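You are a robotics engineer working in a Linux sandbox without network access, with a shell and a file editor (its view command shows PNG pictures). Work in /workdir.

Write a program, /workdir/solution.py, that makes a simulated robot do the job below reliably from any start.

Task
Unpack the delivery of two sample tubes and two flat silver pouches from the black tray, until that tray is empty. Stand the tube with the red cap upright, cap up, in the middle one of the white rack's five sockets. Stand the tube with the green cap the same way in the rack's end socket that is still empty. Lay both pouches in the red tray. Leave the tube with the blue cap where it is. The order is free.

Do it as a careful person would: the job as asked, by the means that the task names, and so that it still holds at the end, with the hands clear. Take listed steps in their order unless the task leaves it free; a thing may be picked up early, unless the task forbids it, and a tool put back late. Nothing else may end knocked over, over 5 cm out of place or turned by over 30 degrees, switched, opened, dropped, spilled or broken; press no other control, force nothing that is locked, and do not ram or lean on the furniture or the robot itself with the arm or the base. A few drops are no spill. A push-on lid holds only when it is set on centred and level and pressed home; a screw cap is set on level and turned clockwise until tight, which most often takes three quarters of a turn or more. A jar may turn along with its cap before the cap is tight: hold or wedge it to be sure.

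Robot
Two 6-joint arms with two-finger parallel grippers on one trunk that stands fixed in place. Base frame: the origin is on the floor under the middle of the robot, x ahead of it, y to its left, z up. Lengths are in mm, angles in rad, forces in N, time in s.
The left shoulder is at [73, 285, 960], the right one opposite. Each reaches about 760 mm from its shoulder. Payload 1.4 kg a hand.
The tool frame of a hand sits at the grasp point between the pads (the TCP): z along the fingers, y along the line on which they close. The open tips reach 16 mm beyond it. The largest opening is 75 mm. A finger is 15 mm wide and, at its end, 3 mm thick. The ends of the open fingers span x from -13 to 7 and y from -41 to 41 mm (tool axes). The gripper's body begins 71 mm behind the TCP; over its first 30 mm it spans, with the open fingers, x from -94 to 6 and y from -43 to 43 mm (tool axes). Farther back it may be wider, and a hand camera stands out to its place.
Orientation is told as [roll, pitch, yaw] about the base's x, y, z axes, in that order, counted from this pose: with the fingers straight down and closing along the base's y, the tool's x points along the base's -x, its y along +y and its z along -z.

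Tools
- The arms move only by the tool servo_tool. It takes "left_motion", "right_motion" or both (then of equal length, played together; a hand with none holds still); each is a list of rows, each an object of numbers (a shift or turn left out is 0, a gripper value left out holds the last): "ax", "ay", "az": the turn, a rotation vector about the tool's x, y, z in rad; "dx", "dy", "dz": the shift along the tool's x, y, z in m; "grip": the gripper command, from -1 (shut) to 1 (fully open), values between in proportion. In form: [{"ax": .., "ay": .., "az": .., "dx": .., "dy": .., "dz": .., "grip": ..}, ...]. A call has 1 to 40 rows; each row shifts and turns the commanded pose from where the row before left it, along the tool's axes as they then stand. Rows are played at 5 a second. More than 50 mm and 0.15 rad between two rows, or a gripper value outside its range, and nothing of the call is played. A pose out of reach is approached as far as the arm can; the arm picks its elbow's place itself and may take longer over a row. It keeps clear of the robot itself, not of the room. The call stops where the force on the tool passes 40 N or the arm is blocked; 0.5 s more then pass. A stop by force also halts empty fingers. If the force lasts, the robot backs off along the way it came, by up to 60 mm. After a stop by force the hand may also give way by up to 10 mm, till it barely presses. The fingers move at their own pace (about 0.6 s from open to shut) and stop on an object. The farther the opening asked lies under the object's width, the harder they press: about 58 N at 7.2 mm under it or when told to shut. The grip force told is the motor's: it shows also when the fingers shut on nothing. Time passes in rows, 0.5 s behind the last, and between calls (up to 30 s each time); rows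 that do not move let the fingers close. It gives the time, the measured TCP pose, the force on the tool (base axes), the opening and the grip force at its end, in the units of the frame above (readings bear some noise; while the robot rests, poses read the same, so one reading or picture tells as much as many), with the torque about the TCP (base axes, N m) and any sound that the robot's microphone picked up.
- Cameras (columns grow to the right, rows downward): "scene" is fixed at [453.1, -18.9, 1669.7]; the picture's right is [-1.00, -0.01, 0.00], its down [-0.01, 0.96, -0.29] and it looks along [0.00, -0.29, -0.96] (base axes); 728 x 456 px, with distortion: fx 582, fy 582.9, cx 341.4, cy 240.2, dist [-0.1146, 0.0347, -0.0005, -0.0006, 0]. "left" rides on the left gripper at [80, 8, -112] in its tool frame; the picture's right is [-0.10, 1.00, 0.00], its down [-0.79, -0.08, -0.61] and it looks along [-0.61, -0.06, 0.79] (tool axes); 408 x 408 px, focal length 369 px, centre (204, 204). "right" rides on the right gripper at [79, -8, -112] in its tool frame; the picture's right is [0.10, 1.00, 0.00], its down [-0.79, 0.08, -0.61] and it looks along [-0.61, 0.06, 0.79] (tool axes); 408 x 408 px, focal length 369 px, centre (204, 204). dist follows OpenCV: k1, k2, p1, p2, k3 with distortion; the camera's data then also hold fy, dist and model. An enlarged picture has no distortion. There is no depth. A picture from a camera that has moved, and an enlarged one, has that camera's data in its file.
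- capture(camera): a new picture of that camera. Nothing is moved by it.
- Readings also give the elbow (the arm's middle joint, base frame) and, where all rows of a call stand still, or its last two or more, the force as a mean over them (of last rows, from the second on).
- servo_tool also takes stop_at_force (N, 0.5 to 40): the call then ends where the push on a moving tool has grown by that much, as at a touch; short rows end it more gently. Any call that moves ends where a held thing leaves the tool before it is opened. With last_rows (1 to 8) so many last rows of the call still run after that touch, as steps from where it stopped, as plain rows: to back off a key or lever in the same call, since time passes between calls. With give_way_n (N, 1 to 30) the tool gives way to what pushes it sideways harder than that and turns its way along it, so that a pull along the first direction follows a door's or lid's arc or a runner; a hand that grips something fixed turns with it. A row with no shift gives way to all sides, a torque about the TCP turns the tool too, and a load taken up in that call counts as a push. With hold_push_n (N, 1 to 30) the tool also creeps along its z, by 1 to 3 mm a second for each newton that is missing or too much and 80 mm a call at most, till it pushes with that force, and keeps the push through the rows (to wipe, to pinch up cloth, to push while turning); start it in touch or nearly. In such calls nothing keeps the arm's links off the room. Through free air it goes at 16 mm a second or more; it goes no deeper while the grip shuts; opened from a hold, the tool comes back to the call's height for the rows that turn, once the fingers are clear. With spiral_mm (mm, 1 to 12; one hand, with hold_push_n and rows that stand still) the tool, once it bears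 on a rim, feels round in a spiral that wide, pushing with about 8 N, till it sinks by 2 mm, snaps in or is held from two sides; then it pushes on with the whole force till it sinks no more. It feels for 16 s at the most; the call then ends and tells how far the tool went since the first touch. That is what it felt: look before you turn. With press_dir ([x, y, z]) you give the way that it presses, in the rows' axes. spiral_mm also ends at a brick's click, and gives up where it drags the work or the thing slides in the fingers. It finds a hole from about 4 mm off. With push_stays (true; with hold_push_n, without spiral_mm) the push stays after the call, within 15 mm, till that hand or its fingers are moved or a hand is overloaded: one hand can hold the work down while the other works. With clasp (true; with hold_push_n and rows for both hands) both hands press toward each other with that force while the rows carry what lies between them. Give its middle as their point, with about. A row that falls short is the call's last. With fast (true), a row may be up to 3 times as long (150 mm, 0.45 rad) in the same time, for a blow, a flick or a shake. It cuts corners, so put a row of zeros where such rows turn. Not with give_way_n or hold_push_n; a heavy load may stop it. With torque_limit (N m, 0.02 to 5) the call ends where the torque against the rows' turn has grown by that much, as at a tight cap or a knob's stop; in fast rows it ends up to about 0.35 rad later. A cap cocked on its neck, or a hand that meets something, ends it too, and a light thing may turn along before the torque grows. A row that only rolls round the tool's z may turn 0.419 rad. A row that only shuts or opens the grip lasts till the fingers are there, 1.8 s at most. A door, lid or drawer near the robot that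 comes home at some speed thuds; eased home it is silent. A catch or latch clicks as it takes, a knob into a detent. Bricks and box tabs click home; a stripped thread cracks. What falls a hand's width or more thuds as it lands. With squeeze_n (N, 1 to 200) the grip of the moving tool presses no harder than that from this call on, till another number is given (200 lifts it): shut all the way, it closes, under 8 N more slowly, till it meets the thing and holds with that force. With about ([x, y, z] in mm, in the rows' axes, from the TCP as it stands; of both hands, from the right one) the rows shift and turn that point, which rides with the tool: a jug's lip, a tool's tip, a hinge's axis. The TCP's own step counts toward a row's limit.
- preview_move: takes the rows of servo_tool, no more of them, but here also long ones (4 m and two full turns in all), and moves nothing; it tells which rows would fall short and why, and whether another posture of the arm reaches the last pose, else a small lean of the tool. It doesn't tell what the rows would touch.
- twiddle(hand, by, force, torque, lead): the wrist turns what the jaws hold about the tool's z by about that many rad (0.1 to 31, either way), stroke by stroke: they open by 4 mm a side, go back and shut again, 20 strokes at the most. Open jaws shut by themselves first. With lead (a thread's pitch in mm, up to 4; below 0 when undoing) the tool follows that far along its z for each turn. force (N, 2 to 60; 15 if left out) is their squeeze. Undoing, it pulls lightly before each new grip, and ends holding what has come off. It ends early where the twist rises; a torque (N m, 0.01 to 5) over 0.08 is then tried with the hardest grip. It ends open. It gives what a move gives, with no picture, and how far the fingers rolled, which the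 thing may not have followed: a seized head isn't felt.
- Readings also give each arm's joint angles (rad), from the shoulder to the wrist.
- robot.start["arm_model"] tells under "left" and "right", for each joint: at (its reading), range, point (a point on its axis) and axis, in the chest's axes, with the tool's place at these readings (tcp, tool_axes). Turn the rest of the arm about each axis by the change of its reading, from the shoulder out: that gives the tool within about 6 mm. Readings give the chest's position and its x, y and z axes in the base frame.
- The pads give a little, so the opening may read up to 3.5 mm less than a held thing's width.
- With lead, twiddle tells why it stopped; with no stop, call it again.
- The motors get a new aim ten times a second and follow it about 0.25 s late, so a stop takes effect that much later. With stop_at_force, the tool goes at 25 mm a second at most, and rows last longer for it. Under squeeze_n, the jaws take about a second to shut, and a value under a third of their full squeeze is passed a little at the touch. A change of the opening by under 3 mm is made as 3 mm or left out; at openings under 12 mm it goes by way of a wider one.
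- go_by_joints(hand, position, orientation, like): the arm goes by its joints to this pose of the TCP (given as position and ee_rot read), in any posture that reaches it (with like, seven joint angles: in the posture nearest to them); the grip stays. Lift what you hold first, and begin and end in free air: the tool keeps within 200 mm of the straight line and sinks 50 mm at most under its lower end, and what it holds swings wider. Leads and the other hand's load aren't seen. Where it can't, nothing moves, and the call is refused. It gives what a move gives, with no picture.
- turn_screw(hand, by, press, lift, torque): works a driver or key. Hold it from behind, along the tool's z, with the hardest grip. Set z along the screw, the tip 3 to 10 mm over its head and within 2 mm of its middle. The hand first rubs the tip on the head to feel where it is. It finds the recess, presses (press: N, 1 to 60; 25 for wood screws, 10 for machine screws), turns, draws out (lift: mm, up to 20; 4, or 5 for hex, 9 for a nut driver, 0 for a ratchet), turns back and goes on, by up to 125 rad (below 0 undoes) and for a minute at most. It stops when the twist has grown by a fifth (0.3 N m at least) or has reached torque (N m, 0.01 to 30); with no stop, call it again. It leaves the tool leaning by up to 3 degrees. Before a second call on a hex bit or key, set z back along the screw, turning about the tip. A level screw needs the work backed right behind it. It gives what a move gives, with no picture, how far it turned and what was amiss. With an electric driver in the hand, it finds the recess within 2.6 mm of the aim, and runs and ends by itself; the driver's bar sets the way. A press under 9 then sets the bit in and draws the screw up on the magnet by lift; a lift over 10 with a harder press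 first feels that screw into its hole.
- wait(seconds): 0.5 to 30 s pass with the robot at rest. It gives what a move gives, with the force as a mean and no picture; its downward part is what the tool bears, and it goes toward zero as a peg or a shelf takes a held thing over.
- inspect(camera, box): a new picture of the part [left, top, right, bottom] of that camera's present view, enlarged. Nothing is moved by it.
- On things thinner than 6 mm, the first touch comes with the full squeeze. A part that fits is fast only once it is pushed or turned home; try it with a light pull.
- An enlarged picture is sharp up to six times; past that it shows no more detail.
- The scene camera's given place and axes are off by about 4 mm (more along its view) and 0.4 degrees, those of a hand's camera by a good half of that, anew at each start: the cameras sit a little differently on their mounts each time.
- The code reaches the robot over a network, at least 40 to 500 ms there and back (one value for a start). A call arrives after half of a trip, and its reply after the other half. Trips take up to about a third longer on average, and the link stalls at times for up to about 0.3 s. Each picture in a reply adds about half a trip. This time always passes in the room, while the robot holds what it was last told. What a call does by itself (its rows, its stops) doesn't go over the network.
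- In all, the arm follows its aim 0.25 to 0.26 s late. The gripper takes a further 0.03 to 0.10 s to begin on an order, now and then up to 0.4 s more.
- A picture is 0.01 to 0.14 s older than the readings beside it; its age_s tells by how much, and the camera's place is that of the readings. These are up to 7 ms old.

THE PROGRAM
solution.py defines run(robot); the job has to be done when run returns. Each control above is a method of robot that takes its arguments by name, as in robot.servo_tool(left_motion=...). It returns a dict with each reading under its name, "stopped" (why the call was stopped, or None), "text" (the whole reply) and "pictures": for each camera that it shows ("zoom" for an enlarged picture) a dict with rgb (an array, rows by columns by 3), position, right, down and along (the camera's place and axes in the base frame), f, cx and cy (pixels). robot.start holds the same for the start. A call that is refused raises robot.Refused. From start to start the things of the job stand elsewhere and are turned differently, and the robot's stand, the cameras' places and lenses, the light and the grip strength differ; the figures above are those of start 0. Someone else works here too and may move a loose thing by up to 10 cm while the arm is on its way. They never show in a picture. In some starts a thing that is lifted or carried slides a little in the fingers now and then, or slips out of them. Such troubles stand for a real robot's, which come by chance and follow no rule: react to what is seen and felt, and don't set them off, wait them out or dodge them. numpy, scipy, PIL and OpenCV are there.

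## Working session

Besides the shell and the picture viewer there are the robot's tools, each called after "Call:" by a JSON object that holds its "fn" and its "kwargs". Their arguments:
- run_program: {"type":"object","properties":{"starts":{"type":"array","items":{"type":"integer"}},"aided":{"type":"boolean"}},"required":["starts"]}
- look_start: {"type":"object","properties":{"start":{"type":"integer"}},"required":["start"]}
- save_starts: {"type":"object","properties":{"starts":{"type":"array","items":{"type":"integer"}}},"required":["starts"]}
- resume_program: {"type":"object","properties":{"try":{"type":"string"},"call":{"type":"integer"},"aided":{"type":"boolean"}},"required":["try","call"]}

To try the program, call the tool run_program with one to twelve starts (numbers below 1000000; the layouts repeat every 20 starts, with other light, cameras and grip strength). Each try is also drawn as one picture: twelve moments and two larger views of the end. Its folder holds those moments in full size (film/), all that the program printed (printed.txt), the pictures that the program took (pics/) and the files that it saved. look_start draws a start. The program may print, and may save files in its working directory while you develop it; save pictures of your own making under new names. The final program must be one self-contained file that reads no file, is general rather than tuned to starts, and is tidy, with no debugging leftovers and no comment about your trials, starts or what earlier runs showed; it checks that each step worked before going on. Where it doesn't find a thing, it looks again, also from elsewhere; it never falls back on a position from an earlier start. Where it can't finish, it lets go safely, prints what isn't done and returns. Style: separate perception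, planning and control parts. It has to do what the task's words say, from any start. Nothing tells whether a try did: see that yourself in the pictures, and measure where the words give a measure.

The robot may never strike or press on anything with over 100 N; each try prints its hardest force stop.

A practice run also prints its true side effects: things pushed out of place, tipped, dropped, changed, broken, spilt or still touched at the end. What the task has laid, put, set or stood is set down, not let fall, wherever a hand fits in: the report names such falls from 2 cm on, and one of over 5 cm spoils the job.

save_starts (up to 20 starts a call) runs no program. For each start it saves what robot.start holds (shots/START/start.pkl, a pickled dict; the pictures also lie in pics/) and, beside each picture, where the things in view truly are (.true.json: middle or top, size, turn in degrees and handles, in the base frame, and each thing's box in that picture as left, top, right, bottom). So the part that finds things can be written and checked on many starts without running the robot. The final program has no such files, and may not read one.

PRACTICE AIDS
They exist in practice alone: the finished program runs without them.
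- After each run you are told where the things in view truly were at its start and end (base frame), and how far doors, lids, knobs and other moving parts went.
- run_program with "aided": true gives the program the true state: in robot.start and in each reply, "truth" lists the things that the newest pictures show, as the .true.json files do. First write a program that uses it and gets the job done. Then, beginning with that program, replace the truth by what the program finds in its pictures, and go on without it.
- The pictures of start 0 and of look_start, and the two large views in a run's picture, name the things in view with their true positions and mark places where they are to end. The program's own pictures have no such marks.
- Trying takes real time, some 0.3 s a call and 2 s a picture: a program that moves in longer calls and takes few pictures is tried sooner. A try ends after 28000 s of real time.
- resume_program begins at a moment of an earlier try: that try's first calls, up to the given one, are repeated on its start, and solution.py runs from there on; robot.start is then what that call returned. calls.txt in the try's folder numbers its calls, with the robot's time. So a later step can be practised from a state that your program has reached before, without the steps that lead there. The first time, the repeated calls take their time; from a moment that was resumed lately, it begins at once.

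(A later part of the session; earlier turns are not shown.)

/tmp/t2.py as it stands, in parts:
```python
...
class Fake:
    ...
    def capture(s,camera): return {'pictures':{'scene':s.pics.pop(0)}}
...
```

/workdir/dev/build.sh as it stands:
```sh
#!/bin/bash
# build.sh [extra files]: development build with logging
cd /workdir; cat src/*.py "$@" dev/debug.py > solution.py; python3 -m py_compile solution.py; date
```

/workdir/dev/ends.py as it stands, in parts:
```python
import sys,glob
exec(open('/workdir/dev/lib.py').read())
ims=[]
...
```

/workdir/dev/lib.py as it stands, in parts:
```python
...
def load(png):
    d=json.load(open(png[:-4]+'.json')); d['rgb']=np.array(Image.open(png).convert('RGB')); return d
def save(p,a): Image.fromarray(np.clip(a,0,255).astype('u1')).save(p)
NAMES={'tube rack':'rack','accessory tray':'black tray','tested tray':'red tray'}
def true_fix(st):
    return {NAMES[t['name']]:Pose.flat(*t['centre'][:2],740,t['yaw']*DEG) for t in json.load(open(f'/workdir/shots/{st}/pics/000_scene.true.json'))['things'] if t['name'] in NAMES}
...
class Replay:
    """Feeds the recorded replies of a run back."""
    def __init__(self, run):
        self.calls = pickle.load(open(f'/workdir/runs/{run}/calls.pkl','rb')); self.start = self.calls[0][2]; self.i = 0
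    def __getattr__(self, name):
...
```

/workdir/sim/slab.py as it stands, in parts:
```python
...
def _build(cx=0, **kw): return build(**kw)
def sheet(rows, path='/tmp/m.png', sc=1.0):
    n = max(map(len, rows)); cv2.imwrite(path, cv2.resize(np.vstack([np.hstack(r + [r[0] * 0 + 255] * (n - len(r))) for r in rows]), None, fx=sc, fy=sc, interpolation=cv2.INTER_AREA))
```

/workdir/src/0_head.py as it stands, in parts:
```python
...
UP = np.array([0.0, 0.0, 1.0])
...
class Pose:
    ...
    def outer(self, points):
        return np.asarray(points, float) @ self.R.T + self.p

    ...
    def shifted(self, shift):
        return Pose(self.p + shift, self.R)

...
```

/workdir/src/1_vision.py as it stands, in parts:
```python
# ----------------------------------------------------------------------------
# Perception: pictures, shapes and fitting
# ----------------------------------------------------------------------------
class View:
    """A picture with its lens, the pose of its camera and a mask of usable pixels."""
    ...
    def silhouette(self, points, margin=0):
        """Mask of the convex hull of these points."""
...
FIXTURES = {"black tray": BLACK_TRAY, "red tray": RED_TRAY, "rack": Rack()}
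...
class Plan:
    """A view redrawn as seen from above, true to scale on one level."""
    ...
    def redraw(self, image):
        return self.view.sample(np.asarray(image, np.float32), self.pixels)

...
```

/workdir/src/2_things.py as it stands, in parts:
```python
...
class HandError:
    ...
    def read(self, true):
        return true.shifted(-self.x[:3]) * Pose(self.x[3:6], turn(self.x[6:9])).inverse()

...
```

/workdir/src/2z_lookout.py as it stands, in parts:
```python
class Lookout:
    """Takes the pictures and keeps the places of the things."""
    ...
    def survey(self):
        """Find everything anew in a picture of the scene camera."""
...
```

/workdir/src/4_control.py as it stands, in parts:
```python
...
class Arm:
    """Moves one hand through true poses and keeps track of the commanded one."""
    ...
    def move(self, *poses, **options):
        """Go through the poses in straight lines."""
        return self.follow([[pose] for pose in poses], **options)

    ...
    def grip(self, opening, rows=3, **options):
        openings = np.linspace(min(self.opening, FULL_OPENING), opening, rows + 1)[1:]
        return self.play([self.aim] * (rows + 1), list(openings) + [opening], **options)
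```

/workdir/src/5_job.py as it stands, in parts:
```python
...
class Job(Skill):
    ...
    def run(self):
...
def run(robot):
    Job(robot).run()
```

View /workdir/runs/014_start22/film.png

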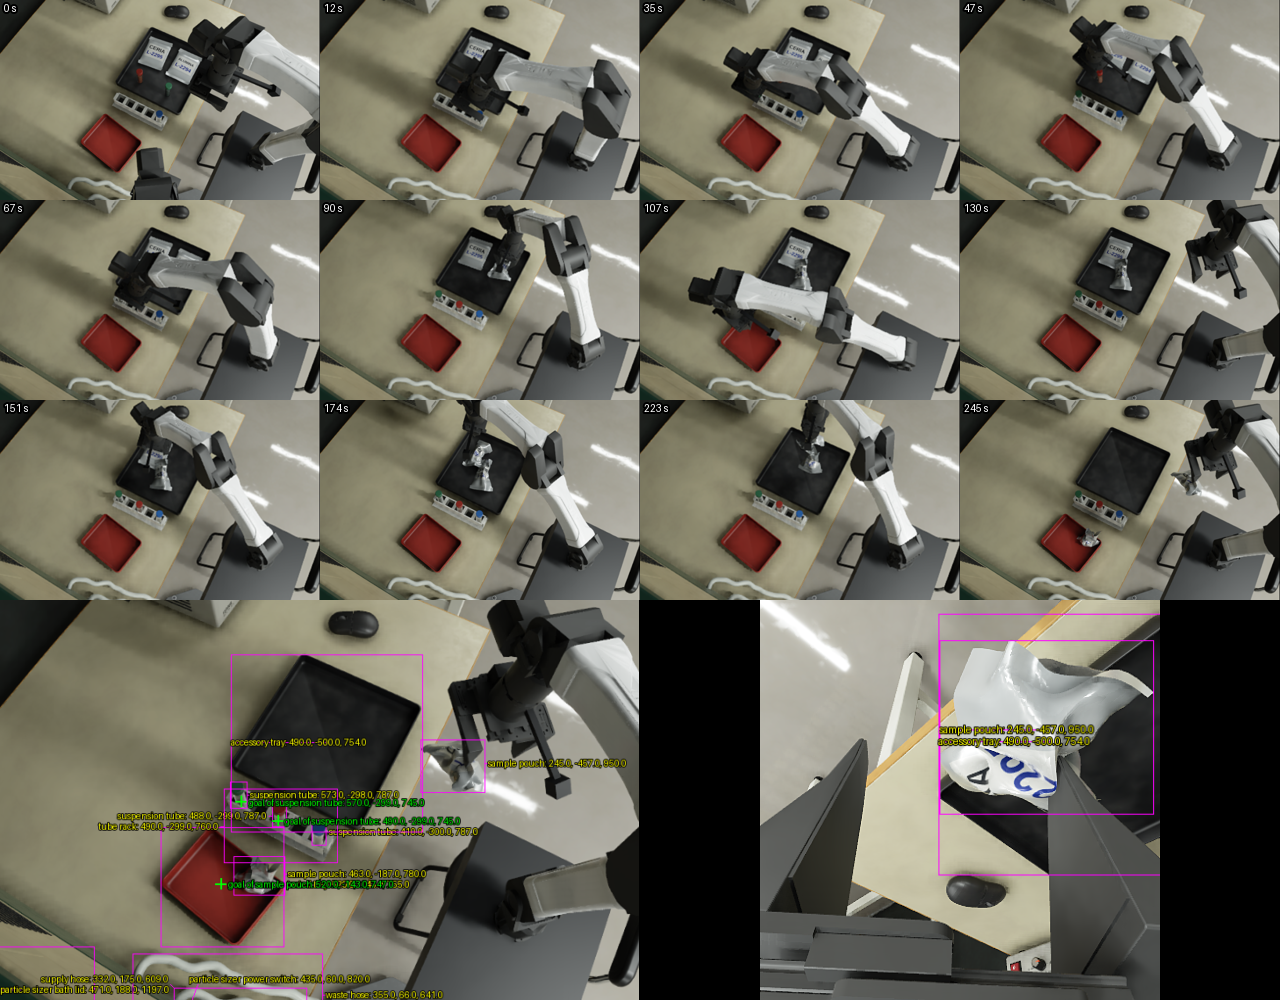

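```bash
cd /workdir && cat > dev/caps.py <<'P'
import sys,pickle,numpy as np,cv2
from PIL import Image
# caps.py cols scale run:a-b[:cam] ...
cols=int(sys.argv[1]); sc=float(sys.argv[2]); ims=[]; S=int(408*sc)
exec(open('/workdir/dev/lib.py').read())
for spec in sys.argv[3:]:
    run,rng,*cam=spec.split(':'); c=pickle.load(open(f'/workdir/runs/{run}/calls.pkl','rb'))
    idx=[i for part in rng.split(',') for i in range(int(part.split('-')[0]),min(len(c)-1,int(part.split('-')[-1]))+1)]
    for i in idx:
        n,kw,r=c[i]
        if n not in('capture','inspect') or (cam and kw['camera']!=cam[0]): continue
        p=list(r['pictures'].values())[0]; im=np.asarray(p['rgb'])
        if n=='capture' and kw['camera']=='scene':
            b=true_fix(int(run.split('start')[1])%20)['black tray'].p if int(run.split('start')[1])%20!=11 else np.array([515,-500,0])
            pl=Plan(View(p),750,((b[0]-300,b[1]-160),(b[0]+300,b[1]+460)),600/S); im=pl.redraw(im)[::-1]
        im=cv2.resize(np.ascontiguousarray(im).clip(0,255).astype('u1'),(S,S),interpolation=cv2.INTER_AREA); cv2.putText(im,f"{run.split('start')[1]}#{i}",(3,14),0,.5,(255,255,0)); ims.append(im)
while len(ims)%cols: ims.append(ims[0]*0)
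save('/tmp/m.png',np.vstack([np.hstack(ims[i:i+cols]) for i in range(0,len(ims),cols)]))
P
python3 dev/caps.py 6 0.7 014_start22:71-123 014_start20:60-72,110-122
```

```text
(no output)
```

View /tmp/m.png

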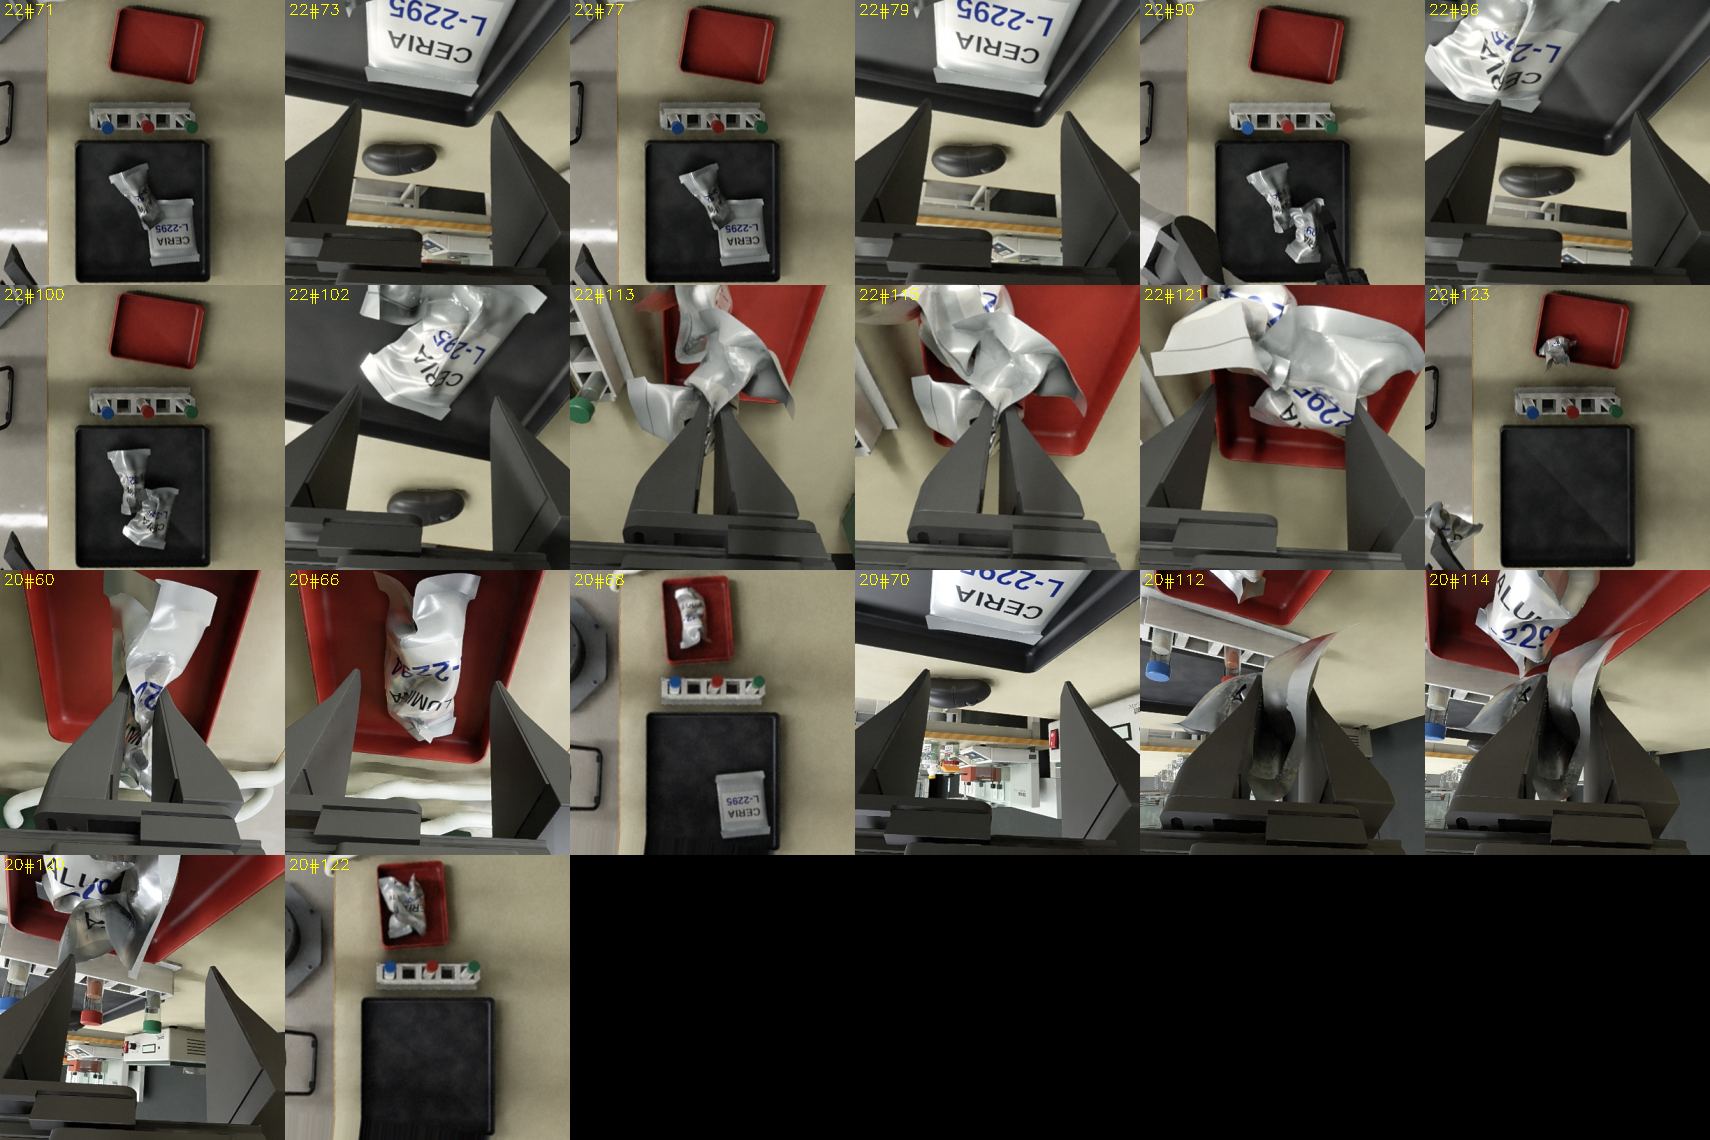

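```bash
cd /workdir && cat > /tmp/ev.py <<'P'
exec(open('/workdir/dev/lib.py').read())
def note(*a,**k): pass
def foil(view, fixtures):
    """Evidence, from -1 to 1, that a pixel shows foil or label."""
    red, green, blue = cv2.split(np.log(view.rgb + 8))
    bright = max(np.percentile(green[view.usable > 0], 90), np.log(150))
    least = np.full_like(green, bright - 1.0)
    grey = 20 * np.minimum(blue - red + 0.14, blue - green + 0.11)
    for name in ("black tray", "red tray"):
        if name in fixtures:
            shape = FIXTURES[name]
            inside = view.silhouette(fixtures[name].outer(shape.rings[0] - 3 * shape.normals)) & (view.usable > 0)
            if inside.sum() > 200:
                ground = np.percentile(green[inside], 40 if name == "black tray" else 25)
                least[inside] = min(ground + 0.5, bright - 0.7)
                grey[inside] = (5 * (0.45 - np.abs(red - green)))[inside]
    evidence = np.clip(np.minimum(4 * (green - least), grey), -1, 1)
    evidence[(blue - red > 0.5) & (blue - green > 0.45)] = 1
    return evidence
ims=[]
L=[('014_start22',71),('014_start22',100),('014_start22',123),('014_start21',70),('014_start21',117),('014_start20',122),('014_start23',121),('014_start24',82),('014_start24',112),('014_start25',68),('012_start3',-1),('009_start9',-1),('010_start10',-1),('008_start4',-1)]
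for run,i in L:
    c=pickle.load(open(f'/workdir/runs/{run}/calls.pkl','rb')); st=int(run.split('start')[1])%20
    if i<0: i=[k for k,x in enumerate(c) if x[0]=='capture' and x[1]['camera']=='scene'][-1]
    r=Replay(run); lk=Lookout(r,Arm(r,'right')); v=View(c[i][2]['pictures']['scene']); lk.scene=lambda: v; lk.survey()
    b=lk.fixtures['black tray'].p; pl=Plan(v,750,((b[0]-190,b[1]-170),(b[0]+190,b[1]+480)),1.6)
    im=pl.redraw(v.rgb)*1.2; e=pl.redraw(foil(v,lk.fixtures))
    e=cv2.morphologyEx(cv2.morphologyEx(e,cv2.MORPH_CLOSE,np.ones((5,5),'u1')),cv2.MORPH_OPEN,np.ones((9,9),'u1'))
    im=im.clip(0,255).astype('u1').copy(); cs,_=cv2.findContours((e>0).astype('u1'),cv2.RETR_LIST,cv2.CHAIN_APPROX_NONE); cv2.drawContours(im,cs,-1,(0,255,0),1)
    ims.append(im[::-1][:406,:237])
save('/tmp/m.png',np.vstack([np.hstack(ims[i:i+7]) for i in (0,7)]))
P
python3 /tmp/ev.py
```

```text
(no output)
```

View /tmp/m.png

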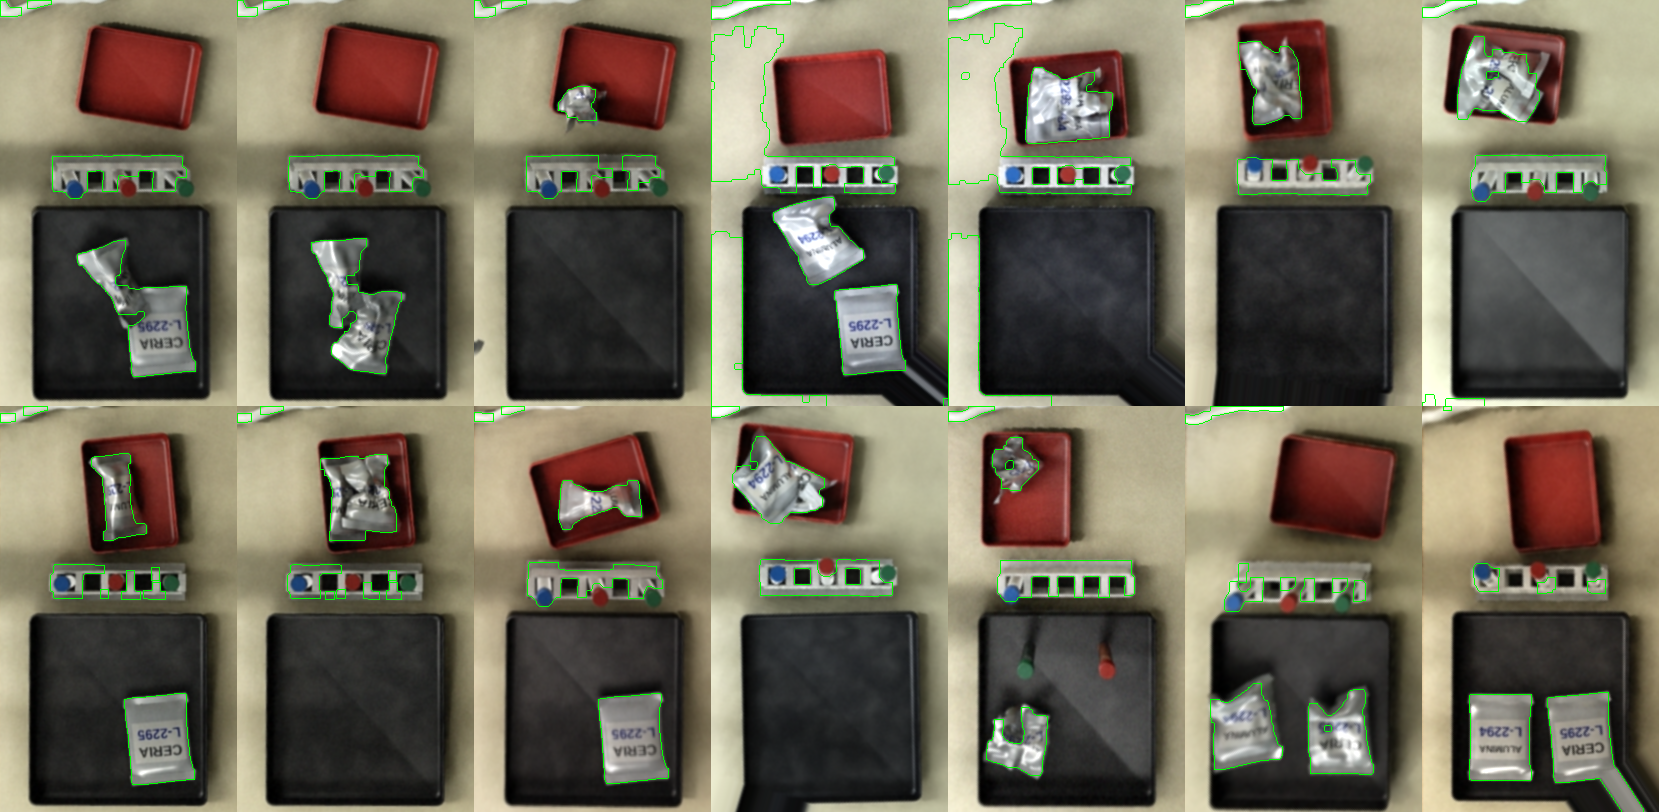

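```bash
cd /workdir && sed -n '117,126p' runs/014_start22/calls.txt | cut -c1-200; cat > dev/e6.py <<'P'
def snap(robot, tag):
    r = robot.capture(camera='right'); note(tag)
def run(robot):
    arm = Arm(robot, 'right'); base = arm.reading
    snap(robot, 'start')
    arm.move(base.shifted(UP * 30)); snap(robot, 'up')
    arm.grip(0, rows=3, squeeze_n=5); snap(robot, 'shut')
    arm.grip(75, rows=2); snap(robot, 'open')
    arm.move(base.shifted(UP * -10))
    b = arm.aim
    def rows(steps):
        return [dict(zip(('dx', 'dy', 'dz', 'ax', 'ay', 'az'), map(float, s))) for s in steps]
    arm.reply = robot.servo_tool(right_motion=rows([(0, 0, -.045, 0, 0, 0), (0, 0, .045, 0, 0, 0)] * 4 + [(0,) * 6]), fast=True); note(arm.reply['stopped'])
    arm.move(base.shifted(UP * 30)); snap(robot, 'shaken')
    arm.move(base.shifted(UP * -40))
    arm.reply = robot.servo_tool(right_motion=rows([(0, 0, 0, 0, 0, .4), (0, 0, 0, 0, 0, -.4), (0, 0, 0, 0, 0, -.4), (0, 0, 0, 0, 0, .4)] * 2 + [(0,) * 6]), fast=True); note(arm.reply['stopped'])
    arm.move(base.shifted(UP * 30)); snap(robot, 'twisted')
    arm.grip(0, rows=3, squeeze_n=5); snap(robot, 'shut')
    arm.grip(75, rows=2)
P
dev/build.sh dev/e6.py
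```

```text
117 234.1 s servo_tool
118 237.2 s servo_tool
119 238.8 s servo_tool
120 240.4 s servo_tool
121 240.5 s capture
122 244.6 s servo_tool
123 244.7 s capture
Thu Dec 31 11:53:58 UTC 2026
```

Call:
{"fn": "resume_program", "kwargs": {"try": "014_start22", "call": 121, "aided": true}}

```text
start 22: the program ran to its end; ended at 268 s after 18 calls; force stops 0; side effects: none; picture: runs/015_start22/film.png
truly, at the start (base frame, mm): suspension tube middle [550.0, -410.0, 786.0], turned 0.0 degrees; tube rack third socket top [490.0, -300.0, 745.0], turned 0.0 degrees; suspension tube middle [430.0, -410.0, 786.0], turned 0.0 degrees; tube rack fifth socket top [570.0, -300.0, 745.0], turned 0.0 degrees; sample pouch middle [425.0, -550.0, 750.0]; tested tray middle [520.0, -143.0, 755.0], turned -10.0 degrees; sample pouch middle [555.0, -550.0, 750.0]; particle sizer power switch middle [435.0, 60.0, 820.0], turned to 7.0 degrees (shut -7.0, open 7.0); suspension tube middle [410.0, -300.0, 787.0], turned 0.0 degrees; waste hose middle [355.0, 66.0, 641.0]; tube rack middle [490.0, -300.0, 760.0], turned 0.0 degrees; accessory tray middle [490.0, -500.0, 754.0], turned 0.0 degrees; supply hose middle [332.0, 175.0, 609.0]; particle sizer bath lid middle [471.0, 188.0, 1197.0], turned to -0.0 degrees (shut 0.0, open 95.0)
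truly, at the end (base frame, mm): tube rack third socket top [490.0, -299.0, 745.0], turned 0.0 degrees; suspension tube middle [573.0, -298.0, 787.0], turned 17.0 degrees; tube rack fifth socket top [570.0, -299.0, 745.0], turned 0.0 degrees; sample pouch middle [461.0, -179.0, 779.0]; tested tray middle [520.0, -143.0, 755.0], turned -10.0 degrees; sample pouch middle [513.0, -154.0, 771.0]; tube rack middle [490.0, -299.0, 760.0], turned 0.0 degrees; particle sizer power switch middle [435.0, 60.0, 820.0], turned to 7.0 degrees (shut -7.0, open 7.0); waste hose middle [355.0, 66.0, 641.0]; accessory tray middle [490.0, -500.0, 754.0], turned 0.0 degrees; particle sizer bath lid middle [471.0, 188.0, 1197.0], turned to -0.0 degrees (shut 0.0, open 95.0); supply hose middle [332.0, 175.0, 609.0]
truly, parts that move: particle sizer power switch turns from -7 (shut) to 7 (open) degrees: 7 at the start, 7 to 7 on the way, 7 at the end; particle sizer bath lid turns from 0 (shut) to 95 (open) degrees: -0 at the start, -0 to -0 on the way, -0 at the end
```

```bash
cd /workdir && cut -c1-170 runs/015_start22/log.txt | grep -a -v "rack\|tray"; python3 dev/caps.py 4 0.7 015_start22:1-30
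```

```text
[0s #1] start
[242s #2]    mv r 3 aim [ 504.3 -155.7  851.7] off [0.6, -0.5, -0.3] tilt 7.62 F [-0.8 -0.7 -2.8] w 75.00 g 0.10 
[242s #3] up
[248s #4]    mv r 4 aim [ 504.3 -155.7  851.7] off [ 2.8 -0.1  3.5] tilt 8.33 F [ 4.   1.4 -0.4] w 0.00 g 53.80 
[248s #5]       TRUE sample pouch (463.00, -186.00, 780.00) size None yaw None tilt None None
[248s #5]       TRUE sample pouch (511.00, -170.00, 810.00) size None yaw None tilt None None
[248s #5] shut
[250s #6]    mv r 3 aim [ 504.3 -155.7  851.7] off [ 2.8 -0.4  4.8] tilt 8.21 F [-0.7 -0.5 -1.4] w 75.00 g 0.10 
[250s #7]       TRUE sample pouch (517.00, -155.00, 774.00) size None yaw None tilt None None
[250s #7] open
[252s #8]    mv r 3 aim [ 504.3 -155.7  811.7] off [ 8.   0.4 19.2] tilt 9.99 F [0.3 0.1 1.8] w 75.00 g 0.00 
[254s #9] None
[255s #10]    mv r 3 aim [ 504.3 -155.7  851.7] off [0.5 1.2 7.2] tilt 8.45 F [-2.  -1.9 -1.7] w 75.00 g 0.00 
[255s #11] shaken
[257s #12]    mv r 4 aim [ 504.3 -155.7  781.7] off [ 6.6  2.6 19.2] tilt 9.76 F [-3.5 -0.7  1.2] w 75.00 g 0.00 
[259s #13] None
[260s #14]    mv r 4 aim [ 504.3 -155.7  851.7] off [ 3.  -0.7  1.1] tilt 8.21 F [-2.5 -0.8 -1.7] w 75.00 g 0.10 
[260s #15]       TRUE sample pouch (461.00, -179.00, 779.00) size None yaw None tilt None None
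[260s #15]       TRUE sample pouch (513.00, -154.00, 771.00) size None yaw None tilt None None
[260s #15] twisted
[266s #16]    mv r 4 aim [ 504.3 -155.7  851.7] off [ 3.6 -0.3  2.5] tilt 8.51 F [ 3.4  1.3 -0.2] w 0.20 g 0.10 
[266s #17] shut
[268s #18]    mv r 3 aim [ 504.3 -155.7  851.7] off [ 3.4 -0.4  3.1] tilt 8.62 F [ 5.8  2.  -0.7] w 75.00 g 0.00 
```

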